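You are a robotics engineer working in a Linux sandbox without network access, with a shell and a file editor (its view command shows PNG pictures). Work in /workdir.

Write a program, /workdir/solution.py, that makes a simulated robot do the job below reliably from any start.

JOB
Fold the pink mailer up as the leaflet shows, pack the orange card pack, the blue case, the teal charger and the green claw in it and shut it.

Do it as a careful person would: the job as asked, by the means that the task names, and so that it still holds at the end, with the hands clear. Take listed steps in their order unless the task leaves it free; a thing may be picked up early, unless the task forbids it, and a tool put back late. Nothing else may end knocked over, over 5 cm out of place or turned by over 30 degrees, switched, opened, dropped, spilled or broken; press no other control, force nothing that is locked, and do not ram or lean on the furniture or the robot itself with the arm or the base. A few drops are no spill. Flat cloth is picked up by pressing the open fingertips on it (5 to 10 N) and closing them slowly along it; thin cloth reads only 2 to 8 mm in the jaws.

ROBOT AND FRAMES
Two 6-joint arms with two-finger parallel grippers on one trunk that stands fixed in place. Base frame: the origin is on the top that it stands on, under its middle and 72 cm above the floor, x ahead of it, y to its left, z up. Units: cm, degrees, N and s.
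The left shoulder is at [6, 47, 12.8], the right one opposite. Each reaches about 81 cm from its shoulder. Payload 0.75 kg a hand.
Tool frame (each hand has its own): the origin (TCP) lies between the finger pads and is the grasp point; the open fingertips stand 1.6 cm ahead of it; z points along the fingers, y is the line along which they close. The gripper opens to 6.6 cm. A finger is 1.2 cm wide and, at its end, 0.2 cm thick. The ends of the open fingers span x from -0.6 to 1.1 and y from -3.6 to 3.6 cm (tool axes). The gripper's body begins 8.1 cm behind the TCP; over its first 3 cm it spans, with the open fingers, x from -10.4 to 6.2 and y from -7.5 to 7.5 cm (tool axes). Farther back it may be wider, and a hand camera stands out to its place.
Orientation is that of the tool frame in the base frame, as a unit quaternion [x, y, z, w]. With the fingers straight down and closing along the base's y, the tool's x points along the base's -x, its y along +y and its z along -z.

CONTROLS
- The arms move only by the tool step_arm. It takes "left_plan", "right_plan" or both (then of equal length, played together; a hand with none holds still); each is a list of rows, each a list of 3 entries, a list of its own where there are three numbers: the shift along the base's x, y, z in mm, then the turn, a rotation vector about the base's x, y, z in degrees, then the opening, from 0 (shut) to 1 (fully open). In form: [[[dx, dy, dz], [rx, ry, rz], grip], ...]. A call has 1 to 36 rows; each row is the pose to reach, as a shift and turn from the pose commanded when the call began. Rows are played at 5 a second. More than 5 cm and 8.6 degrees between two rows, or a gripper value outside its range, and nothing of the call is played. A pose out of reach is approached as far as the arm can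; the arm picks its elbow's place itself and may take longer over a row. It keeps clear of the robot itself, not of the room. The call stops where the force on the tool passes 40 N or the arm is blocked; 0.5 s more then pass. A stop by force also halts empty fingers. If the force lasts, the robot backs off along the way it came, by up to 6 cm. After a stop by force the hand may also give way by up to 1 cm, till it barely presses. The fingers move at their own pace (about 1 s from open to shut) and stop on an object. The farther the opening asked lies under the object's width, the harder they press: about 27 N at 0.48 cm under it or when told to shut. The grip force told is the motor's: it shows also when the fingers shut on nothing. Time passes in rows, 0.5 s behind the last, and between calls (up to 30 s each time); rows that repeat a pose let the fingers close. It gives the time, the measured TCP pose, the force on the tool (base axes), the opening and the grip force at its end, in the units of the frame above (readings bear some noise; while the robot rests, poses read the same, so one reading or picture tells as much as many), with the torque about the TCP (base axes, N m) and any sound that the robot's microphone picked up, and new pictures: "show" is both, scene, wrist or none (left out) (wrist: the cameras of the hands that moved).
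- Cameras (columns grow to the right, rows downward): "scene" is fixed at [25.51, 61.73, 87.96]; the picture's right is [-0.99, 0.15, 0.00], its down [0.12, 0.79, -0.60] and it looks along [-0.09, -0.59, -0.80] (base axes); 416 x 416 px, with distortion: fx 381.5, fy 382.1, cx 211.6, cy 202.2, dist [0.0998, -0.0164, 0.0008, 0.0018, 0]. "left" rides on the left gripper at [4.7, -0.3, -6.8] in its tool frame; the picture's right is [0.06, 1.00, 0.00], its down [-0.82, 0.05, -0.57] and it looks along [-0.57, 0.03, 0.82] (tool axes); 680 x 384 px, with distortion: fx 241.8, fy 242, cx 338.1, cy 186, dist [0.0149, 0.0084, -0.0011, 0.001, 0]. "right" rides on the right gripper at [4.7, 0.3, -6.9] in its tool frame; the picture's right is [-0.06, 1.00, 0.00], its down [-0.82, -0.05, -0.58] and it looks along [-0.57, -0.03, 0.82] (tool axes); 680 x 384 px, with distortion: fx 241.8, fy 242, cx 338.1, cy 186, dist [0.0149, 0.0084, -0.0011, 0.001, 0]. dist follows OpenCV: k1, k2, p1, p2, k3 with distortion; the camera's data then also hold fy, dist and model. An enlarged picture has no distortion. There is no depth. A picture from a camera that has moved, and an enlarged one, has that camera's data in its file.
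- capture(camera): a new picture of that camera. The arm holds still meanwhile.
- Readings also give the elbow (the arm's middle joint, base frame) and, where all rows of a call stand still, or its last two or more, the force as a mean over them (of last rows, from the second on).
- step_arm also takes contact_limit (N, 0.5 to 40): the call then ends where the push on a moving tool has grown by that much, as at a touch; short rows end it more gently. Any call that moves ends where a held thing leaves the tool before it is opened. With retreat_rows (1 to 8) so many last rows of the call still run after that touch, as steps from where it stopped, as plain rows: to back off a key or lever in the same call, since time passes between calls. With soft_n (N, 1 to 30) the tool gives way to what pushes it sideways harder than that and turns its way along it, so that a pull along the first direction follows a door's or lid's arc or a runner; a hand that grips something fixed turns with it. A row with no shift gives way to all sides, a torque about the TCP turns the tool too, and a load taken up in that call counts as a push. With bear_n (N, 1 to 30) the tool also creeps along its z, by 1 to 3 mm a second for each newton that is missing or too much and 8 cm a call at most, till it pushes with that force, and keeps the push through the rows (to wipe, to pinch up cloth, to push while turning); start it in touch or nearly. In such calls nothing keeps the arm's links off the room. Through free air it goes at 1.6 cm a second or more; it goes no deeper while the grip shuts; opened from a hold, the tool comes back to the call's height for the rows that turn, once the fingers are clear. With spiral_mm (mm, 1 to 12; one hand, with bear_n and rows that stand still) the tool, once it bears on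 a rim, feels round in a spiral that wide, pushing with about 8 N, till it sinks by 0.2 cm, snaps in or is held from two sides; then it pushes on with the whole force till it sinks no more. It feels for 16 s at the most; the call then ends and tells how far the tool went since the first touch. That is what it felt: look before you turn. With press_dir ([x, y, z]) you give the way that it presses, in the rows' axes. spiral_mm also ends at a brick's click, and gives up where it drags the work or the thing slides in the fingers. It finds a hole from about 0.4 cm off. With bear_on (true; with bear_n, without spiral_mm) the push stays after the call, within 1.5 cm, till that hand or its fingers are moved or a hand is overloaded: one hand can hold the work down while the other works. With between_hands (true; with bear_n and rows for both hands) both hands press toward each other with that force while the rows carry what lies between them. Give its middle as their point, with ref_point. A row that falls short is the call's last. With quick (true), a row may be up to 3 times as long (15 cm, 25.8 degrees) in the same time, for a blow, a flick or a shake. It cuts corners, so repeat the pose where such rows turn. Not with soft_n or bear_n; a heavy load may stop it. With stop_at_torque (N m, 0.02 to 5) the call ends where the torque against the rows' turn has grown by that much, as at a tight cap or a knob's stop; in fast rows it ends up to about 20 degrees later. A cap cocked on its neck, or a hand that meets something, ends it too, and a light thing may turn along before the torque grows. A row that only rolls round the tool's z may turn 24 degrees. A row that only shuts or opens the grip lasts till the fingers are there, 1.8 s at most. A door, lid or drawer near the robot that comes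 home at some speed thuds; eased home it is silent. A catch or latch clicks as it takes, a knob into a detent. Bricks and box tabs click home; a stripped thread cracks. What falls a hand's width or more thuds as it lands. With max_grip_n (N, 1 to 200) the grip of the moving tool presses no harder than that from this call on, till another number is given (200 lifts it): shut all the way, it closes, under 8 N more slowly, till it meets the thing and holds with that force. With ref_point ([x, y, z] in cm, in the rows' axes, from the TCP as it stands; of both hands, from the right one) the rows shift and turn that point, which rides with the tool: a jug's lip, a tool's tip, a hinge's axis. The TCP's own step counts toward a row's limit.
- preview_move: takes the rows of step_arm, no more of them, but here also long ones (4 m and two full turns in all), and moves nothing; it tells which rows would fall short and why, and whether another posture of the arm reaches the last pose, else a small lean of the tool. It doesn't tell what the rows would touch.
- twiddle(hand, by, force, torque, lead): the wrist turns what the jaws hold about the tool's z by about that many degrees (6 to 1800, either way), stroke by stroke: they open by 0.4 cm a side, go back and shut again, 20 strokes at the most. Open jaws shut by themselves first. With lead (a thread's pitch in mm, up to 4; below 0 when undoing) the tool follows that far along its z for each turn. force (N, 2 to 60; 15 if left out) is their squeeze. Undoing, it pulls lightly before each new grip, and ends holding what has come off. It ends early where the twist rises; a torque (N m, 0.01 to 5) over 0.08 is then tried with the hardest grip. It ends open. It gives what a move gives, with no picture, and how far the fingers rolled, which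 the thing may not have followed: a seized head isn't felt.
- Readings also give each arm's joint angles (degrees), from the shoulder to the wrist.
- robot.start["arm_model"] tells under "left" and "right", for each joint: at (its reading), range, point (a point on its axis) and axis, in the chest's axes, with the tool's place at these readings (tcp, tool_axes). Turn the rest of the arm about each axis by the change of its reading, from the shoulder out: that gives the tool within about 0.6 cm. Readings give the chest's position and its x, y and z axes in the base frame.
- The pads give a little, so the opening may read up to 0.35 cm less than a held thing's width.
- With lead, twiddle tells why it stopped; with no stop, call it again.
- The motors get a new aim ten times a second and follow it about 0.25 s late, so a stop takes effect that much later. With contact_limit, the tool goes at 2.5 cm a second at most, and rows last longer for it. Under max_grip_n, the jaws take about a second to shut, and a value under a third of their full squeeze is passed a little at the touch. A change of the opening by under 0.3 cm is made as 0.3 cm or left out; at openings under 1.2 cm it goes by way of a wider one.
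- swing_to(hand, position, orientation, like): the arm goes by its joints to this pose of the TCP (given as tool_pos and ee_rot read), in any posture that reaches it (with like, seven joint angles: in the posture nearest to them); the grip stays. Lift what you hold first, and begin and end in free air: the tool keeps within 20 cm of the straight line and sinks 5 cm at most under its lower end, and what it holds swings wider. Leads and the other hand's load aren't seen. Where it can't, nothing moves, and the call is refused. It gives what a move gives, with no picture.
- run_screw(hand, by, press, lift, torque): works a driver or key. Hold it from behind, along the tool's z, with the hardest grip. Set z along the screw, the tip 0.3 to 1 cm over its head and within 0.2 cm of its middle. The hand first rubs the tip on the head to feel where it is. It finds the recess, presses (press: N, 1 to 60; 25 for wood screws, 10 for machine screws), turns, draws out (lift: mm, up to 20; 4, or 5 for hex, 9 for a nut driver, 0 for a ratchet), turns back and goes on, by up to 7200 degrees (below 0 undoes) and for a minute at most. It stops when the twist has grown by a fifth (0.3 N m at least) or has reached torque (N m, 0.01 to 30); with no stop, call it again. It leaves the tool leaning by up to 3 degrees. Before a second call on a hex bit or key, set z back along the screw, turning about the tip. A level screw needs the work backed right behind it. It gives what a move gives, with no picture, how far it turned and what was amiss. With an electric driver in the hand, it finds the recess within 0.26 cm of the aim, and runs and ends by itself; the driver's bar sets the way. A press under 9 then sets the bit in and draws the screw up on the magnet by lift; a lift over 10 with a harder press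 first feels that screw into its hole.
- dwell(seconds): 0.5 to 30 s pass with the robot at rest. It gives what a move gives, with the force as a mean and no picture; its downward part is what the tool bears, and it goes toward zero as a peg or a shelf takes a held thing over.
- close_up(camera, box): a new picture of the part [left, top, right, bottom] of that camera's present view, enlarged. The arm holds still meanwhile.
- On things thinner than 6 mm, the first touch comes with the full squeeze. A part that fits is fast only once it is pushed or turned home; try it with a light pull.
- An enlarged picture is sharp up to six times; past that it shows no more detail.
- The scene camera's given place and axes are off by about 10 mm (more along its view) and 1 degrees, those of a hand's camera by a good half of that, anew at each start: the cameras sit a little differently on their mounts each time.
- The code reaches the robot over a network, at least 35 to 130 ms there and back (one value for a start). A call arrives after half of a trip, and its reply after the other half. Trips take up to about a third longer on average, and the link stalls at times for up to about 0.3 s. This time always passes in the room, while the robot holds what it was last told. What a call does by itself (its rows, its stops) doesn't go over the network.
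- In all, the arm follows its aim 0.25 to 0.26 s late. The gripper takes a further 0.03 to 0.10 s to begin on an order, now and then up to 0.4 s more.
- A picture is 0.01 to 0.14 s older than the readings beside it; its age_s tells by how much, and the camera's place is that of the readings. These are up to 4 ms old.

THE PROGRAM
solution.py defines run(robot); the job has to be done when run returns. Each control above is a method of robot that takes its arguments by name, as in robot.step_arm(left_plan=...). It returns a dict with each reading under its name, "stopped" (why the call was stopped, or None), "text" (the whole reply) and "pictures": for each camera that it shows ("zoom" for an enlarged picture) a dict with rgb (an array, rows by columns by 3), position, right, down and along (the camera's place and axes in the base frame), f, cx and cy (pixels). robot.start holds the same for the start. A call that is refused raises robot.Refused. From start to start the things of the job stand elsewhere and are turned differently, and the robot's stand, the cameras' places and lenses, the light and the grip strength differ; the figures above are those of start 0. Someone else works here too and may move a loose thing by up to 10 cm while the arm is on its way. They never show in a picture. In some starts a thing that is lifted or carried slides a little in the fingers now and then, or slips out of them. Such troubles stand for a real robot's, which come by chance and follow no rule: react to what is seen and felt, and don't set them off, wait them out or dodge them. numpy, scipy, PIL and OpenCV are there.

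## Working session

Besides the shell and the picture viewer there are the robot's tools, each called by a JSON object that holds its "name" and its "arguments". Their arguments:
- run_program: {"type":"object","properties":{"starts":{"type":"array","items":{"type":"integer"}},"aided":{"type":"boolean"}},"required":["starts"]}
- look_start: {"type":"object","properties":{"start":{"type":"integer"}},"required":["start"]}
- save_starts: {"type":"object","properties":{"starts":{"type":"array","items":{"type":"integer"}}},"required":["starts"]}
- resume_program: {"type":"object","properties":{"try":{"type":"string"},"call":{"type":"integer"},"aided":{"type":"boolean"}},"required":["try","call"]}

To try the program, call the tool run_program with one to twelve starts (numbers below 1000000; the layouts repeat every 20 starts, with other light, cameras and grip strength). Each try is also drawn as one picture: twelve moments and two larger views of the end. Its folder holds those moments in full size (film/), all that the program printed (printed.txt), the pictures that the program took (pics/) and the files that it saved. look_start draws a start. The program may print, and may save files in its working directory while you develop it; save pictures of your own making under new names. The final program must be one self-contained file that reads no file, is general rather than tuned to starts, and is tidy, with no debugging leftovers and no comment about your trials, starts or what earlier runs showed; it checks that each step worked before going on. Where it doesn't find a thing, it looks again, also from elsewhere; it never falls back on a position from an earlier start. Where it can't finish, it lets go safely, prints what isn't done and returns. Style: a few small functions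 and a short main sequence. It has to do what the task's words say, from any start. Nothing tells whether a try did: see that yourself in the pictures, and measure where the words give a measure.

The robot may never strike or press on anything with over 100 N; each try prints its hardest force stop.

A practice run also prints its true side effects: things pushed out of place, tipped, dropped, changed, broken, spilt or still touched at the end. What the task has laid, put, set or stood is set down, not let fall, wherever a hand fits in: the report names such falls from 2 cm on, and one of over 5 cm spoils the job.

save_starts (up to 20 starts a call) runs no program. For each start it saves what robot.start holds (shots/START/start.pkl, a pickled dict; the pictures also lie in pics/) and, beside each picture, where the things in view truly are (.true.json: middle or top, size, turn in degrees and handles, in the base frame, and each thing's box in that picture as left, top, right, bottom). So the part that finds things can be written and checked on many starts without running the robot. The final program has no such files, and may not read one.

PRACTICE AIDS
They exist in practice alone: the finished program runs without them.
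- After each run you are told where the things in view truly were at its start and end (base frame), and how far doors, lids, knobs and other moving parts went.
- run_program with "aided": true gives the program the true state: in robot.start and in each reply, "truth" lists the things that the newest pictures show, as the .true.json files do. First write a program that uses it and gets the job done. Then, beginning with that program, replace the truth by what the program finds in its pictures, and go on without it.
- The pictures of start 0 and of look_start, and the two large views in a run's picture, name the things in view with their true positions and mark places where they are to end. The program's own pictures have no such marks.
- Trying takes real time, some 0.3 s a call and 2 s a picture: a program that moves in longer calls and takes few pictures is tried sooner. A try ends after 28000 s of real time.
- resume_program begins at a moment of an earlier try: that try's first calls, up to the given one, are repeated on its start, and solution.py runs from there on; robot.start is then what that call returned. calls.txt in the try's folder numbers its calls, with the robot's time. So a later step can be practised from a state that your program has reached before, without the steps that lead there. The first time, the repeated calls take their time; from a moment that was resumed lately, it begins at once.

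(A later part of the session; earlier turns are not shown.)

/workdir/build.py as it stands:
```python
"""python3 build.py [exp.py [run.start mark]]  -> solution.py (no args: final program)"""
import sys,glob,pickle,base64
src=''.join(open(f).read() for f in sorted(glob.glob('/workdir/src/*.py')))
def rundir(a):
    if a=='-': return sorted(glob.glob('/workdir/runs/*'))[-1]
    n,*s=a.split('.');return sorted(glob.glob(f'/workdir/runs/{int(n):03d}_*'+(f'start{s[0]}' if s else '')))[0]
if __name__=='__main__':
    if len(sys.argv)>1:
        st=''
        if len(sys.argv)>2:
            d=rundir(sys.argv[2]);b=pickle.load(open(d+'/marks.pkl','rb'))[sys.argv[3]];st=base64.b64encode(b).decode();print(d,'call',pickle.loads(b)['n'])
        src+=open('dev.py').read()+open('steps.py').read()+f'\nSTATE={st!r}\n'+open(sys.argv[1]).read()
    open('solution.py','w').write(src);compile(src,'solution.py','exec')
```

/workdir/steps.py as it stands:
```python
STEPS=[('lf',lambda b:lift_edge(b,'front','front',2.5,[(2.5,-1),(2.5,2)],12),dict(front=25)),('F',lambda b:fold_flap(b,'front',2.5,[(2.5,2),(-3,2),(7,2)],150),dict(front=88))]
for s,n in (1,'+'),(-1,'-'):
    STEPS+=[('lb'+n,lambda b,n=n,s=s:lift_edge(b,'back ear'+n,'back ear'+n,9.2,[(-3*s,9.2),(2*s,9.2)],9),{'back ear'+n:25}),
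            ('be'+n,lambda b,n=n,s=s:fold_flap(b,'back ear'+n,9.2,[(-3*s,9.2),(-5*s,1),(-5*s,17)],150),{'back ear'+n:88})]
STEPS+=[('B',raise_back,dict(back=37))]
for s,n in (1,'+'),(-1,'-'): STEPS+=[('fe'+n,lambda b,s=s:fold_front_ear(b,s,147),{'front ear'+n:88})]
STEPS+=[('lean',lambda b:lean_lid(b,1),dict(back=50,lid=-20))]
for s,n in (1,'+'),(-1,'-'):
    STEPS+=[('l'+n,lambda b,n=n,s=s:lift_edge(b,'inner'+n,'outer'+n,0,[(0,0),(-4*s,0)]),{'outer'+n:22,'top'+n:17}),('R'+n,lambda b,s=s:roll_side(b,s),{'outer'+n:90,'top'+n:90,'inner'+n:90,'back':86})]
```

```bash
cd /workdir; ls; wc -l src/*.py steps.py dev.py lib.py
```

```text
an1.pkl
an1.py
an2.pkl
an2.py
an3.py
an4.py
an5.py
build.py
ctl.py
dev.py
e1.py
e2.py
e3.py
e4.py
e5.py
e6.py
e7.py
e8.py
e9.py
ev.sh
fr.py
go.sh
kin.py
kin0.py
lib.py
lib0.py
log.pkl
marks.pkl
mont.py
pics
pl.py
rect.py
runs
see.py
sh.py
shots
show.py
sim
simlib.py
simrun.py
solution.py
src
start0
steps.py
t1.py
t2.py
t3.py
v
  254 src/a_model.py
  140 src/b_arms.py
  169 src/c_see.py
  112 src/d_cell.py
  247 src/e_plan.py
  189 src/f_fold.py
    9 steps.py
   92 dev.py
   27 lib.py
 1239 total
```

```bash
cd /workdir; cat src/a_model.py src/b_arms.py
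```

```text
"""Fold the pink mailer, pack the four things in it and shut it.

Lengths are in cm and forces in N. Joint angles are in radians, all other angles in degrees.
"""
from collections import namedtuple
from itertools import groupby, product

import cv2
import numpy as np
from scipy.spatial.distance import cdist
from scipy.spatial.transform import Rotation


class Failed(Exception):
    """A step did not work."""


# ---------------------------------------------------------------- geometry

X, Y, Z = np.eye(3)


def unit(v):
    v = np.asarray(v, float)
    return v / (np.linalg.norm(v, axis=-1, keepdims=True) + 1e-12)


def turn(vector):
    """Rotation matrix of a rotation vector in degrees."""
    vector = np.asarray(vector, float)
    return Rotation.from_rotvec(vector.reshape(-1, 3), degrees=True).as_matrix().reshape(vector.shape + (3,))


def turn_of(R):
    return Rotation.from_matrix(R).as_rotvec(degrees=True)


def bearing_of(v):
    return np.degrees(np.arctan2(v[1], v[0]))


def sin(degrees):
    return np.sin(np.radians(degrees))


def cos(degrees):
    return np.cos(np.radians(degrees))


# ---------------------------------------------------------------- the arms

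HANDS = LEFT, RIGHT = 'left', 'right'
OTHER = {LEFT: RIGHT, RIGHT: LEFT}
SHOULDER = {LEFT: np.array([6, 47, 12.8]), RIGHT: np.array([6, -47, 12.8])}
UPPER_ARM, CRANK, FOREARM, WRIST = 30.59, np.radians(11.22), 30.0, 19.98
LINKS = np.array([0 * Z, UPPER_ARM * (np.sin(CRANK) * X + np.cos(CRANK) * Z), FOREARM * Z, 0 * Z, WRIST * Z, 0 * Z])
AXES = np.array([Z, Y, Y, Z, Y, Z])
TIP = np.array([0.3, 0, 1.6])       # midway between the fingertips, in the tool frame
OPEN = 6.6
FLIPS = 1, -1                       # the hand works the same when it is rolled by half a turn
# The joints keep to these angles: inside their range, off a folded elbow and off a straight wrist.
LOWEST, HIGHEST = np.radians([[-150, -95, 30, -170, 10, -170], [150, 66, 155, 170, 121, 170]])

# Balls (x, y, z, radius; from TIP) that cover one shut finger, and the rest of the hand.
FINGER = np.array([[0, .1, -.4, .4], [0, .5, -2, 1.1], [-.2, 1, -4, 1.7], [-.4, 1.5, -6.5, 2.4]])
PALM = np.array([[-.2, y, -10.2, 2] for y in (-6, -3, 0, 3, 6)]
                + [[4.3, 0, -9.5, 2], [-5, 0, -13, 3], [-8.2, 0, -12.8, 3.2], [0, 0, -14, 3.4], [0, 0, -18, 3.4], [0, 0, -21.6, 3.6]])

# Where a hand is to be: its TIP, the tool's axes (columns), the opening, the force it pushes with,
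# how far it moves in one row on the way there, and the seconds it stays.
CREEP, SLOW, STEADY, BRISK = .2, .5, 1.2, 2
Pose = namedtuple('Pose', 'tip R gap force step pause', defaults=[0 * Z, STEADY, 0])


def pointing(bearing, tilt, roll=0):
    """Tool axes, tilted from straight down toward the bearing. At roll 0 the fingertips are level, at 90 one is above the other."""
    return turn(bearing * Z) @ turn((180 - tilt) * Y) @ turn(roll * Z)


def chain(hand, q):
    """The points and axes of the six joints (the last point is the TCP), and the tool's axes."""
    R, p, points, axes = np.eye(3), SHOULDER[hand] + 0 * q[..., :3], [], []
    for i in range(6):
        R = R @ turn(np.degrees(q[..., i, None]) * AXES[i])
        points.append(p)
        axes.append(R @ AXES[i])
        p = p + R @ LINKS[i]
    return np.stack(points, -2), np.stack(axes, -2), R


def tip_of(hand, q):
    points, _, R = chain(hand, q)
    return points[..., 5, :] + R @ TIP, R


def joints_for(hand, tip, R):
    """Joint angles with the elbow up; out of reach the arm is stretched."""
    wrist = tip - R @ (TIP + WRIST * Z) - SHOULDER[hand]
    bend = np.arccos(np.clip(((wrist ** 2).sum(-1) - UPPER_ARM ** 2 - FOREARM ** 2) / (2 * UPPER_ARM * FOREARM), -1, 1))
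    lean = (np.arctan2(np.hypot(wrist[..., 0], wrist[..., 1]), wrist[..., 2])
            - np.arctan2(FOREARM * np.sin(bend), UPPER_ARM + FOREARM * np.cos(bend)))
    swing = np.arctan2(wrist[..., 1], wrist[..., 0])
    M = turn(-np.degrees(lean + bend)[..., None] * Y) @ turn(-np.degrees(swing)[..., None] * Z) @ R
    return np.stack([swing, lean - CRANK, bend + CRANK, np.arctan2(M[..., 1, 2], M[..., 0, 2]),
                     np.arccos(np.clip(M[..., 2, 2], -1, 1)), np.arctan2(M[..., 2, 1], -M[..., 2, 0])], -1)


def leeway(q):
    """Degrees left to the nearest joint limit."""
    return np.degrees(np.minimum(q - LOWEST, HIGHEST - q)).min(-1)


def hand_balls(tip, R, gap):
    """Balls that cover a hand (or one in each of several poses): eight for the fingers, then the rest."""
    finger = FINGER + [0, gap / 2, 0, 0]
    local = np.vstack([finger, finger * [1, -1, 1, 1], PALM])
    centres = tip[..., None, :] + local[:, :3] @ R.swapaxes(-1, -2)
    return np.concatenate([centres, local[:, 3:] + 0 * centres[..., :1]], -1)


def arm_balls(hand, q, gap):
    """Like hand_balls for the postures q, followed by balls for the forearm and the upper arm."""
    points, _, R = chain(hand, q)
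    share = np.linspace(0, 1, 7)[1:, None]
    centres = np.concatenate([points[..., [a], :] * (1 - share) + points[..., [b], :] * share for a, b in ((4, 2), (2, 1))], -2)
    links = np.concatenate([centres, 3.6 + 0 * centres[..., :1]], -1)
    return np.concatenate([hand_balls(points[..., 5, :] + R @ TIP, R, gap), links], -2)


def distance(balls, others):
    """The least distance of each ball from any of the others."""
    flat = balls.reshape(-1, 4)
    return ((cdist(flat[:, :3], others[:, :3]) - others[:, 3]).min(1) - flat[:, 3]).reshape(balls.shape[:-1])


def as_balls(points, radius):
    return np.c_[points, np.full(len(points), radius)]


POLE = np.array([[0, 0, 1, 5.2], [0, 0, 5, 4.8], [0, 0, 9, 3.2]] + [[0, 0, z, 2] for z in range(12, 60, 2)])
BASES = {hand: np.array([[x, y, 0, 10], [x, y, 10, 6.5], [x - 12, y, 2, 6]]) for hand, (x, y, _) in SHOULDER.items()}


# ---------------------------------------------------------------- the mailer
# Its frame lies under the middle of its floor, with y toward the lid. Parts on the side +x end in '+'.

CARD = 0.3
WALL_Y, LID_Y, TUCK_Y = 6.66, 12.96, 25.94
EAR_X, OUTER_X, TOP_X, INNER_X, END_X, WING_X, WING_END = 10.5, 10.84, 17.13, 17.81, 23.83, 9.7, 15.03
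SIDE = {1: '+', -1: '-'}

# The panel it hangs on, a point of that crease, the way from there into the panel, its outline on the flat blank.
Panel = namedtuple('Panel', 'parent crease outward outline')


def blank_panels():
    def both_sides(half):
        return half + [(-x, y) for x, y in half[::-1]]

    def side(outline, s, t=1):
        return [(s * x, t * y) for x, y in outline][::s * t]

    def band(half):
        return [(x, -y) for x, y in half] + half[::-1]

    ear = [(EAR_X, 6.99), (16.33, 6.99), (16.69, 7.38), (16.69, 11.13), (14.17, 12.5), (EAR_X, 12.77)]
    inner = band([(INNER_X, 6.38), (END_X, 6.06), (END_X, 4.7), (24.08, 4.5), (24.08, 2.5), (END_X, 2.3)])
    wing = [(WING_X, 13.27), (10.68, 13.46), (12.17, 14.33), (13.6, 16.06), (WING_END, 18.62), (WING_END, 23.3), (WING_X, 25.28)]
    panels = {'floor': (None, 0, Z, both_sides([(OUTER_X, -WALL_Y), (OUTER_X, WALL_Y)])),
              'front': ('floor', WALL_Y, -Y, both_sides([(.4, -11.95), (.9, -12.35), (1.1, -LID_Y), (EAR_X, -LID_Y), (EAR_X, -WALL_Y)])),
              'back': ('floor', WALL_Y, Y, both_sides([(EAR_X, WALL_Y), (EAR_X, LID_Y)])),
              'lid': ('back', LID_Y, Y, both_sides([(WING_X, LID_Y), (WING_X, TUCK_Y)])),
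              'tuck': ('lid', TUCK_Y, Y, both_sides([(9.19, TUCK_Y), (9.19, 29.7), (8.55, 30.98), (7.3, 31.6)]))}
    for s, n in SIDE.items():
        panels.update({'outer' + n: ('floor', OUTER_X, s * X, side(band([(OUTER_X, 6.78), (TOP_X, 6.78)]), s)),
                       'top' + n: ('outer' + n, TOP_X, s * X, side(band([(TOP_X, 6.38), (INNER_X, 6.38)]), s)),
                       'inner' + n: ('top' + n, INNER_X, s * X, side(inner, s)),
                       'front ear' + n: ('front', EAR_X, s * X, side(ear, s, -1)),
                       'back ear' + n: ('back', EAR_X, s * X, side(ear, s)),
                       'wing' + n: ('lid', WING_X, s * X, side(wing, s))})
    return {name: Panel(parent, at * way + CARD / 2 * Z, way, np.float32(outline))
            for name, (parent, at, way, outline) in panels.items()}


PANELS = blank_panels()
SLOTS = [np.float32([(s * 10.145 + a * .225, t * 3.51 + b * 1.36) for a, b in ((-1, -1), (-1, 1), (1, 1), (1, -1))])
         for s in SIDE for t in SIDE]
CHART = np.zeros((800, 800), np.uint8)          # the panels' numbers from 1, on a grid of 1 mm
for number, panel in enumerate(PANELS.values(), 1):
    cv2.fillPoly(CHART, [np.int32(np.round(panel.outline * 10 + 400))], number)


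def panel_at(flat):
    """Index of the panel at points of the flat blank, or -1."""
    cell = np.clip(np.round(flat[..., :2] * 10 + 400), 0, 799).astype(int)
    return CHART[cell[..., 1], cell[..., 0]].astype(int) - 1


def along(outline, step):
    """Points along an outline, and its outward normals there."""
    points, normals = [], []
    for a, b in zip(outline, np.roll(outline, -1, 0)):
        count = int(np.linalg.norm(b - a) / step)
        points += [[*(a + (b - a) * (i + .5) / count), 0] for i in range(count)]
        normals += [unit([b[1] - a[1], a[0] - b[0], 0])] * count
    return np.array(points), np.array(normals)


def cut_edges():
    """Points on the blank's cut edges, their outward normals and the panels they belong to."""
    found = []
    for index, outline in list(enumerate(p.outline for p in PANELS.values()))[1:] + [(0, slot) for slot in SLOTS]:
        points, normals = along(outline, .4)
        beyond = panel_at(points + .14 * normals)
        names = list(PANELS)
        cut = [index == 0 or b < 0 or names[index] != PANELS[names[b]].parent and names[b] != PANELS[names[index]].parent
               for b in beyond]
        found.append(np.c_[points + CARD / 2 * Z, normals, np.full(len(points), index)][cut])
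    found = np.vstack(found)
    return found[:, :3], found[:, 3:6], found[:, 6].astype(int)


EDGE, EDGE_NORMAL, EDGE_PANEL = cut_edges()
FACE = np.array([[x, y, CARD / 2] for x in np.arange(-23.25, 24, 1.5) for y in np.arange(-12, 32, 1.5)])
FACE = FACE[panel_at(FACE) >= 0]
FACE_PANEL = panel_at(FACE)


def flat_box(x, y, yaw):
    """The mailer's state: its place on the table and the angle of each crease."""
    return dict(dict.fromkeys(list(PANELS)[1:], 0.), x=x, y=y, yaw=yaw)


def frames(box):
    """For each panel, the turn and shift from the flat blank to the base frame."""
    found = {'floor': (turn(box['yaw'] * Z), np.array([box['x'], box['y'], 0.]))}
    folds = turn([np.cross(p.outward, Z) * box[name] for name, p in PANELS.items() if p.parent])
    for (name, panel), fold in zip(list(PANELS.items())[1:], folds):
        R, shift = found[panel.parent]
        found[name] = R @ fold, R @ (panel.crease - fold @ panel.crease) + shift
    return tuple(map(np.array, zip(*found.values())))


def frame_of(box, name):
    return tuple(part[list(PANELS).index(name)] for part in frames(box))


def placed(frame, points, panels):
    return np.einsum('nij,nj->ni', frame[0][panels], points) + frame[1][panels]


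def box_balls(box):
    frame = frames(box)
    return as_balls(np.vstack([placed(frame, FACE, FACE_PANEL), placed(frame, EDGE[::3], EDGE_PANEL[::3])]), CARD / 2)


# ---------------------------------------------------------------- moving

# Per joint: the sag under gravity (rad per N m), the lag that friction leaves, and the stiffness (N m per rad).
SAG = np.radians([0, .16, .11, .55, .35, 0])
LAG, LAG_PER_LOAD = np.radians([[.18, .55, .48, .25, .28, .22], [0, .07, 0, 0, 0, 0]])
STIFFNESS = np.array([160, 265, 227, 60, 60, 30.])
PARKED = {LEFT: np.radians([0, -22, 108, 0, 88, 0]), RIGHT: np.radians([0, -22, 108, 0, 88, 0])}

Posture = namedtuple('Posture', 'q gap force', defaults=[0 * Z])


class Arms:
    """Moves the hands to true poses, making up for the joints' offsets, sag and friction."""

    def __init__(self, robot):
        self.robot = robot
        self.offset = {hand: np.zeros(6) for hand in HANDS}     # true angles minus read ones
        self.heading = {hand: np.zeros(6) for hand in HANDS}    # the way that each joint last moved
        self.reading, self.aim, self.sent = robot.start, {}, {}
        self.anchor()

    def anchor(self):
        """Rows count from the commanded pose, which is not told at the start or after a stop: command a known one."""
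        for hand in HANDS:
            position, R = self.read_pose(hand)
            self.reading = self.robot.swing_to(hand=hand, position=(position + Z).tolist(), orientation=list(self.reading[hand + '_ee_rot']))
            self.sent[hand] = position + Z, R
            self.aim[hand] = Posture(self.read(hand) + self.offset[hand], self.reading[hand + '_finger_gap'])

    def read_pose(self, hand):
        return np.array(self.reading[hand + '_tool_pos']), Rotation.from_quat(self.reading[hand + '_ee_rot']).as_matrix()

    def read(self, hand):
        position, R = self.read_pose(hand)
        return joints_for(hand, position + R @ TIP, R)

    def pose(self, hand):
        """Where the hand truly is."""
        return Pose(*tip_of(hand, self.read(hand) + self.offset[hand]), self.reading[hand + '_finger_gap'])

    def aimed(self, hand):
        return Pose(*tip_of(hand, self.aim[hand].q), *self.aim[hand][1:])

    def balls(self, hand):
        return arm_balls(hand, *self.aim[hand][:2])

    def set_offset(self, hand, offset):
        self.aim[hand] = self.aim[hand]._replace(q=self.aim[hand].q + offset - self.offset[hand])
        self.offset[hand] = offset

    def command(self, hand, posture):
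        """The pose to ask for so that the arm comes to this posture next."""
        points, axes, R = chain(hand, posture.q)
        weights = (8.8, points[2], 2), (5.9, points[4], 4), (8.8, (points[4] + points[5]) / 2, 6)
        gravity = sum(-weight / 100 * np.cross(axes, at - points)[:, 2] * (np.arange(6) < joints) for weight, at, joints in weights)
        push = np.cross(axes, points[5] + R @ TIP - points) @ posture.force / 100 / STIFFNESS
        self.heading[hand] = np.clip(self.heading[hand] + (posture.q - self.aim[hand].q + push / 2) / np.radians(.12), -1, 1)
        self.aim[hand] = posture
        points, _, R = chain(hand, posture.q - self.offset[hand] - SAG * gravity + push
                             + self.heading[hand] * (LAG + LAG_PER_LOAD * abs(gravity)))
        return points[5], R

    def play(self, tracks, **options):
        """Go through equally long lists of postures, five a second."""
        rows, last = [], {hand: self.sent[hand] for hand in tracks}
        for postures in zip(*tracks.values()):
            now = {hand: self.command(hand, posture) for hand, posture in zip(tracks, postures)}
            steps = {hand: (now[hand][0] - last[hand][0], turn_of(now[hand][1] @ last[hand][1].T)) for hand in tracks}
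            count = 1 + int(max(max(np.linalg.norm(s) / 4.9, np.linalg.norm(t) / 8.5) for s, t in steps.values()))
            rows += [{hand: (last[hand][0] + s * share, turn(t * share) @ last[hand][1], self.aim[hand].gap)
                      for hand, (s, t) in steps.items()} for share in np.arange(1, count + 1) / count]
            last = now
        for first in range(0, len(rows), 36):
            part = rows[first:first + 36]
            self.reading = self.robot.step_arm(**options, **{hand + '_plan': [
                [(10 * (p - self.sent[hand][0])).tolist(), turn_of(R @ self.sent[hand][1].T).tolist(), float(np.clip(gap / OPEN, 0, 1))]
                for p, R, gap in (row[hand] for row in part)] for hand in tracks})
            self.sent.update({hand: part[-1][hand][:2] for hand in tracks})
            if self.reading['stopped'] or 'out of reach' in self.reading['text']:
                for hand in HANDS:
                    self.aim[hand] = Posture(self.read(hand) + self.offset[hand], self.aim[hand].gap)
                    self.heading[hand] = np.zeros(6)
                    self.sent[hand] = self.command(hand, self.aim[hand])
                raise Failed(self.reading['stopped'] or 'a pose is out of reach')

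    def move(self, paths, **options):
        """Go straight from pose to pose. The hands reach their nth poses together."""
        tracks, last = {hand: [] for hand in paths}, {hand: self.aimed(hand) for hand in paths}
        for poses in zip(*paths.values()):
            now = dict(zip(paths, poses))
            turns = {hand: turn_of(now[hand].R @ last[hand].R.T) for hand in paths}
            count = 1 + int(max(max(np.linalg.norm(now[hand].tip - last[hand].tip) / now[hand].step, np.linalg.norm(turns[hand]) / 7,
                                    abs(now[hand].gap - last[hand].gap) / 1.3) for hand in paths))
            for hand in paths:
                a, b = last[hand], now[hand]
                for share in np.arange(1, count + 1) / count:
                    q = joints_for(hand, a.tip + (b.tip - a.tip) * share, turn(turns[hand] * share) @ a.R)
                    tracks[hand].append(Posture(q, a.gap + (b.gap - a.gap) * share, a.force + (b.force - a.force) * share))
            last = now
        self.play(tracks, **options)

    def insist(self, hand, pose):
        """Stay for the pose's pause and push as hard as it takes to get there, up to the pose's force."""
        points, axes, _ = chain(hand, self.aim[hand].q)
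        way, push = unit(pose.force), np.linalg.norm(self.aim[hand].force)
        give = ((np.cross(axes, pose.tip - points) @ way) ** 2 / STIFFNESS).sum() / 100 + 1e-6
        for _ in range(pose.pause):
            self.move({hand: [pose._replace(force=push * way)] * 2})
            push = np.clip(push + .8 * (pose.tip - self.pose(hand).tip) @ way / give, 0, np.linalg.norm(pose.force))

    def follow(self, hand, path):
        for pause, poses in groupby(path, lambda pose: pose.pause):
            if pause:
                self.insist(hand, next(poses))
            else:
                self.move({hand: list(poses)})

    def route(self, hand, goal, gap, obstacles):
        """Postures that lead to the goal through free air, by way of one posture between where that is needed."""
        def line(a, b):
            points = tip_of(hand, np.linspace(a, b, 9))[0]
            length = np.linalg.norm(np.diff(points, axis=0), axis=1).sum()
            return np.linspace(a, b, 2 + int(max(length / 4, np.degrees(np.linalg.norm(b - a)) / 8)))[1:]

        def room(track):
            balls = arm_balls(hand, track, max(gap, self.aim[hand].gap))
            return np.minimum(distance(balls, obstacles), balls[..., 2] - balls[..., 3]).min(-1)

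        start, random = self.aim[hand].q, np.random.default_rng(0)
        ends = room(np.array([start, goal])) - .3
        for spread in np.linspace(0, 1, 150) ** .7:
            between = (start + goal) / 2 + spread * np.radians(random.normal([0, -25, 0, 0, 15, 0], [25, 20, 20, 25, 25, 20]))
            between = np.clip(between, LOWEST, HIGHEST)
            track = np.vstack([line(start, between), line(between, goal)]) if spread else line(start, goal)
            rows = np.arange(len(track))
            if (room(track) >= np.minimum(2.5, np.minimum(ends[0] + .4 * rows, ends[1] + .4 * rows[::-1]))).all():
                return [Posture(q, gap) for q in track]
        raise Failed(f'no free way for the {hand} arm')
```

```bash
cd /workdir; cat src/c_see.py src/d_cell.py
```

```text
# ---------------------------------------------------------------- seeing

class View:
    """A picture and its camera. A hand's camera also has the arm's read angles and its place in the tool frame."""

    def __init__(self, picture, camera, arms):
        self.rgb, self.camera = np.float32(picture['rgb']), camera
        self.focal = np.array([picture['f'], picture.get('fy', picture['f'])])
        self.centre = np.array([picture['cx'], picture['cy']])
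        self.dist = np.array(picture.get('dist', np.zeros(5)), float)
        axes = Rotation.from_matrix(np.transpose([picture['right'], picture['down'], picture['along']])).as_matrix()
        self.told = self.place = np.array(picture['position'], float), axes
        if camera in HANDS:
            position, R = arms.read_pose(camera)
            self.q, self.gap = arms.read(camera), arms.reading[camera + '_finger_gap']
            self.told = (self.place[0] - position) @ R, R.T @ axes
        red, green, blue = cv2.GaussianBlur(self.rgb, (0, 0), 1).transpose(2, 0, 1)
        self.pink = red - green + np.minimum(blue - green, 0)
        self.slope = np.dstack(np.gradient(self.pink)[::-1])
        self.is_pink = cv2.blur(self.pink, (3, 3)) > .16 * cv2.blur(red, (3, 3)) + 2
        self.contrast = np.median(self.pink[self.is_pink]) if self.is_pink.any() else 40

    def true_place(self, mount, offset=None):
        """The camera's place, given the error of its mount (shift and turn) and its arm's joint offsets."""
        position, axes = self.told[0] + mount[:3], turn(mount[3:]) @ self.told[1]
        if self.camera not in HANDS:
            return position, axes
        points, _, R = chain(self.camera, self.q + offset)
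        return points[5] + R @ position, R @ axes

    def pixels(self, points, place=None):
        position, axes = place or self.place
        local = (points - position) @ axes
        x, y = np.moveaxis(local[..., :2] / np.maximum(local[..., 2:], 1e-3), -1, 0)
        k1, k2, p1, p2, k3 = self.dist
        r = np.minimum(x * x + y * y, 4)
        scale = 1 + r * (k1 + r * (k2 + r * k3)) + 2 * np.clip(p1 * y + p2 * x, -.1, .1)
        return np.stack([x * scale + p2 * r, y * scale + p1 * r], -1) * self.focal + self.centre

    def shows(self, pixels):
        return ((pixels > 2) & (pixels < np.array(self.pink.shape[::-1]) - 3)).all(-1)


def sample(image, pixels):
    return cv2.remap(np.float32(image), np.float32(np.clip(pixels, -9, 9999)), None, cv2.INTER_LINEAR)


def table_grid(low, high, step, height=0.):
    x, y = np.meshgrid(np.arange(low[0], high[0], step), np.arange(low[1], high[1], step))
    return np.dstack([x, y, 0 * x + height])


def best_match(score, grid, shape, size, yaws):
    """Place (x, y, yaw) and worth of the best match on a map of the table; shape weighs points in its own frame."""
    step = grid[0, 1, 0] - grid[0, 0, 0]
    half = int(size / step)
    patch = table_grid([-half] * 2, [half + 1] * 2, 1) * step
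    padded, found = np.float32(np.pad(score, half)), []
    for yaw in yaws:
        weights = np.float32(shape(patch @ turn(yaw * Z)))
        _, worth, _, (column, row) = cv2.minMaxLoc(cv2.matchTemplate(padded, weights, cv2.TM_CCORR))
        found.append((worth / weights[weights > 0].sum(), *grid[row, column, :2], yaw))
    return max(found)[1:], max(found)[0]


def spot_blank(views):
    """The rough place of the flat blank, or None."""
    grid = table_grid((-25, -70), (70, 70), 1.)
    pink = np.max([sample(view.is_pink, view.pixels(grid)) for view in views], 0)
    place, worth = best_match(pink, grid, lambda points: np.where(panel_at(points) >= 0, 1, -.5), 34, range(0, 360, 3))
    return flat_box(*place) if worth > .35 else None


def hidden(frame, points, eye):
    """Which points have a panel between them and the eye."""
    R, shift = frame
    start = np.einsum('pji,pnj->pni', R, points - shift[:, None])
    way = unit(np.einsum('pji,pj->pi', R, eye - shift)[:, None] - start)
    reach = (CARD / 2 - start[..., 2]) / (way[..., 2] + 1e-9)
    return ((reach > .1) & (reach < np.linalg.norm(points - eye, axis=1)) & (panel_at(start + way * reach[..., None]) >= 0)).any(0)


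def edges_in(view, frame, place):
    """The cut edges that the view should show: points of the blank, their panels, pixels and outward normals."""
    facing = (unit(place[0] - placed(frame, EDGE, EDGE_PANEL)) * frame[0][EDGE_PANEL, :, 2]).sum(1)
    flat = EDGE + np.sign(facing)[:, None] * CARD / 2 * Z
    points = placed(frame, flat, EDGE_PANEL)
    pixels = view.pixels(points, place)
    ahead = view.pixels(placed(frame, flat + .05 * np.cross(Z, EDGE_NORMAL), EDGE_PANEL), place) - pixels
    normals = unit(ahead[:, ::-1] * [-1, 1]) * np.sign(facing)[:, None]
    seen = view.shows(pixels) & (abs(facing) > .1)
    seen[seen] = ~hidden(frame, points[seen], place[0])
    return flat[seen], EDGE_PANEL[seen], pixels[seen], normals[seen]


def edge_strength(view, pixels, normals, shifts):
    """How steeply the pink falls off along each normal, at these shifts; about 1 at a clean edge."""
    slope = sample(view.slope, pixels[:, None] + normals[:, None] * shifts[:, None]) / (.27 * view.contrast)
    return -(slope * normals[:, None]).sum(-1) - abs((slope * (normals[:, ::-1] * [-1, 1])[:, None]).sum(-1))


def match_edges(view, frame, place, reach):
    """Like edges_in, but only edges that the picture shows within reach (pixels), at the pixels where it does."""
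    flat, panels, pixels, normals = edges_in(view, frame, place)
    if len(flat):
        shifts = np.arange(-reach, reach + .1, .5)
        strength = edge_strength(view, pixels, normals, shifts)
        rows, best = np.arange(len(flat)), (strength * (1 - .3 * (shifts / reach) ** 2))[:, 1:-1].argmax(1) + 1
        before, peak, after = (strength[rows, best + i] for i in (-1, 0, 1))
        shift = shifts[best] + .5 * np.clip((after - before) / np.maximum(2 * (2 * peak - before - after), 1e-6), -1, 1)
        return tuple(a[peak > .3] for a in (flat, panels, pixels + normals * shift[:, None], normals))
    return flat, panels, pixels, normals


def misfit(view, frame, place, matches):
    flat, panels, pixels, normals = matches
    return ((view.pixels(placed(frame, flat, panels), place) - pixels) * normals).sum(1)


def solve(errors, x, prior, scale):
    """Least squares that shrugs off errors far beyond scale and keeps x near 0 by prior; also the Hessian."""
    base = errors(x)
    J = np.transpose([(errors(x + 1e-3 * step) - base) / 1e-3 for step in np.eye(len(x))])
    new = x
    for _ in range(6):
        weighted = J.T / (1 + ((base + J @ (new - x)) / scale) ** 2)
        hessian = weighted @ J + np.diag((scale / prior) ** 2)
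        new = np.linalg.solve(hessian, weighted @ (J @ x - base))
    return new, hessian


def locate_camera(view, box):
    """The camera's place as the blank shows it (in the blank's frame) and the weights of that fix, or None."""
    def place(x):
        return view.place[0] + x[:3], turn(x[3:]) @ view.place[1]

    frame, x = frames(box), np.zeros(6)
    for reach in 44, 36, 28, 20, 14, 10, 7, 5, 4, 3, 3:
        matches = match_edges(view, frame, place(x), reach)
        x, hessian = solve(lambda x: misfit(view, frame, place(x), matches), x, np.repeat([.8, 3], 3), reach / 6)
    good = (abs(misfit(view, frame, place(x), matches)) < .7).sum()
    if good < max(60, .3 * len(edges_in(view, frame, place(x))[0])):
        return None
    (position, axes), R, shift = place(x), frame[0][0], frame[1][0]
    spread = np.linalg.inv(hessian) + np.diag(np.repeat([.03, .06], 3) ** 2)
    return (position - shift) @ R, R.T @ axes, np.linalg.cholesky(np.linalg.inv(spread)).T


def calibration_from(fixes, box):
    """The blank's place, the joints' offsets and the mounts' errors that explain the cameras' places best."""
    def unpack(x):
        return (flat_box(*(x[:3] + [box['x'], box['y'], box['yaw']])), dict(zip(HANDS, np.radians([x[3:9], x[9:15]]))),
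                dict(zip((*HANDS, 'scene'), x[15:].reshape(3, 6))))

    def errors(x):
        blank, offsets, mounts = unpack(x)
        R, found = turn(blank['yaw'] * Z), []
        for view, (position, axes, weights) in fixes:
            place = view.true_place(mounts[view.camera], offsets.get(view.camera))
            found.append(weights @ np.r_[R @ position + [blank['x'], blank['y'], 0] - place[0], turn_of(R @ axes @ place[1].T)])
        return np.concatenate(found)

    prior = np.r_[9, 9, 9, [2, 1, 1, 4, 3, 4] * 2, [.6, .6, .6, .6, .6, .4] * 2, 1.5, 1.5, 1.5, 1, 1, 1]
    x = np.zeros(len(prior))
    for scale in 30, 10, 4, 2, 2:
        x, _ = solve(errors, x, prior * scale, scale)
    return unpack(x)


# ---------------------------------------------------------------- the workplace

BEHIND = as_balls([[min(0, .55 * y - 12), y, z] for y in range(-33, 28, 3) for z in range(0, 31, 3)], 3)    # the leaflet's ground
LENS_TO_TIP, SIGHT = np.array([-4.4, 0, 8.4]), unit([-.33, 0, 1])     # in the tool frame; the sight passes the fingers


class Cell:
    """The robot with what it knows of the things on the table."""

    def __init__(self, robot):
        self.robot, self.arms = robot, Arms(robot)
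        self.mounts = {camera: np.zeros(6) for camera in (*HANDS, 'scene')}
        self.scene = View(robot.start['pictures']['scene'], 'scene', self.arms)
        self.box = None
        self.furniture = np.vstack([POLE, BEHIND])
        self.edge = None

    def set_board(self, x, y, yaw):
        """The board lies square to the table's edge, and the table reaches past everything that stands on it."""
        middle, R = np.array([x, y, 0]), turn(yaw * Z)
        plate = as_balls(table_grid((-15, -7), (15.1, 7.1), 1).reshape(-1, 3) @ R.T + middle - .3 * Z, 1)
        load = as_balls(table_grid((-12, -3), (12.1, 3.1), 2).reshape(-1, 3) @ R.T + middle + 1.7 * Z, 2.5)
        self.furniture = np.vstack([POLE, BEHIND, plate, load])
        outward = R[:, 0] * np.sign(R[0, 0])
        self.edge = outward, (np.vstack([plate[:, :3], *SHOULDER.values()]) @ outward).max() + 5

    def inland(self, points):
        """How far the points lie from the table's edge."""
        return self.edge[1] - points @ self.edge[0]

    def corrected(self, view):
        view.place = view.true_place(self.mounts[view.camera], self.arms.offset.get(view.camera))
        return view

    def picture(self, camera):
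        return self.corrected(View(self.robot.capture(camera=camera)['pictures'][camera], camera, self.arms))

    def close_up(self, points):
        """An enlarged picture of these points from the scene camera."""
        size = len(self.scene.pink)
        pixels = np.clip(self.corrected(self.scene).pixels(points), 0, size)
        side = int(np.clip(np.ptp(pixels, axis=0).max() + 16, size / 6, size))
        left, top = np.clip((pixels.min(0) + pixels.max(0) - side) / 2, 0, size - side).astype(int).tolist()
        reply = self.robot.close_up(camera='scene', box=[left, top, left + side, top + side])
        return self.corrected(View(reply['pictures']['zoom'], 'scene', self.arms))

    def obstacles(self, hand):
        return np.vstack([self.furniture, self.arms.balls(OTHER[hand])] + ([box_balls(self.box)] if self.box else []))

    def swing(self, hand, q, gap=OPEN):
        self.arms.play({hand: self.arms.route(hand, q, gap, self.obstacles(hand))})

    def travel(self, hand, pose):
        self.swing(hand, joints_for(hand, pose.tip, pose.R), pose.gap)

    def park(self, *hands):
        for hand in hands:
            if abs(self.arms.aim[hand].q - PARKED[hand]).max() > .15:
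                self.swing(hand, PARKED[hand])


def watch(cell, hand, target, reach=32, attempt=0):
    """Turn the hand's camera on the target from the arm's own side, and from elsewhere with each attempt."""
    toward = bearing_of(target - SHOULDER[hand])
    sides = np.roll([0, 35, -35], -attempt)
    R = np.array([pointing(toward + side, tilt) for side in sides for tilt in (18, 8, -4)])
    q = joints_for(hand, target + R @ (LENS_TO_TIP - reach * SIGHT), R)
    room = distance(arm_balls(hand, q, OPEN), cell.obstacles(hand)).min(1)
    best = np.minimum(np.minimum(room, leeway(q)), 4).argmax()
    if room[best] < 2.5:
        cell.park(hand)
    elif abs(q[best] - cell.arms.aim[hand].q).max() > .08:
        cell.swing(hand, np.clip(q[best], LOWEST, HIGHEST))


def viewpoints(cell, hand, target, count):
    """Postures, as unlike each other as may be, from which the hand's camera looks at the target."""
    random = np.random.default_rng(1)
    R = turn(random.normal(0, 28, (1500, 3)) * [1, 1, 0]) @ turn(random.uniform(-180, 180, (1500, 1)) * Z) @ turn(180 * Y)
    eye = target + random.normal(0, 5, (1500, 3)) * [1, 1, 0] - R @ SIGHT * random.uniform(22, 32, (1500, 1))
    tip = eye + R @ LENS_TO_TIP
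    q = joints_for(hand, tip, R)
    q = q[(leeway(q) > 12) & (abs(q[:, 3]) < 1.5) & (abs(q[:, 5]) < 2.3) & (tip[:, 2] > 11) & (R[:, 2, 2] < -.6)]
    balls = arm_balls(hand, q, OPEN)
    q = q[(distance(balls, cell.obstacles(hand)).min(1) > 6) & (balls[:, :19, 0].min(1) > 8) & (balls[..., 2].min(1) > 10)]
    if len(q) < count:
        raise Failed(f'the {hand} hand cannot get a view of the mailer')
    chosen = [abs(q[:, 3:] - [0, 1, 0]).sum(1).argmin()]
    while len(chosen) < count:
        chosen.append(cdist(q * [2, 2, 2, 1, 1.5, .8], q[chosen] * [2, 2, 2, 1, 1.5, .8]).min(1).argmax())
    return sorted(q[chosen], key=lambda angles: angles[5])


def calibrate(cell):
    """Use the flat blank as a target to find the joints' offsets and the cameras' true places."""
    blank = box_balls(cell.box)[:, :3]
    middle = np.array([cell.box['x'], cell.box['y'], 0])
    views = [cell.close_up(blank)]
    for hand in HANDS:
        for q in viewpoints(cell, hand, middle, 9):
            cell.swing(hand, q)
            cell.arms.reading = cell.robot.dwell(seconds=.5)
            views.append(cell.picture(hand))
        cell.park(hand)
    for _ in range(2):
        fixes = [(view, fix) for view in views if (fix := locate_camera(cell.corrected(view), cell.box))]
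        cell.box, offsets, cell.mounts = calibration_from(fixes, cell.box)
        for hand in HANDS:
            cell.arms.set_offset(hand, offsets[hand])
    return views
```

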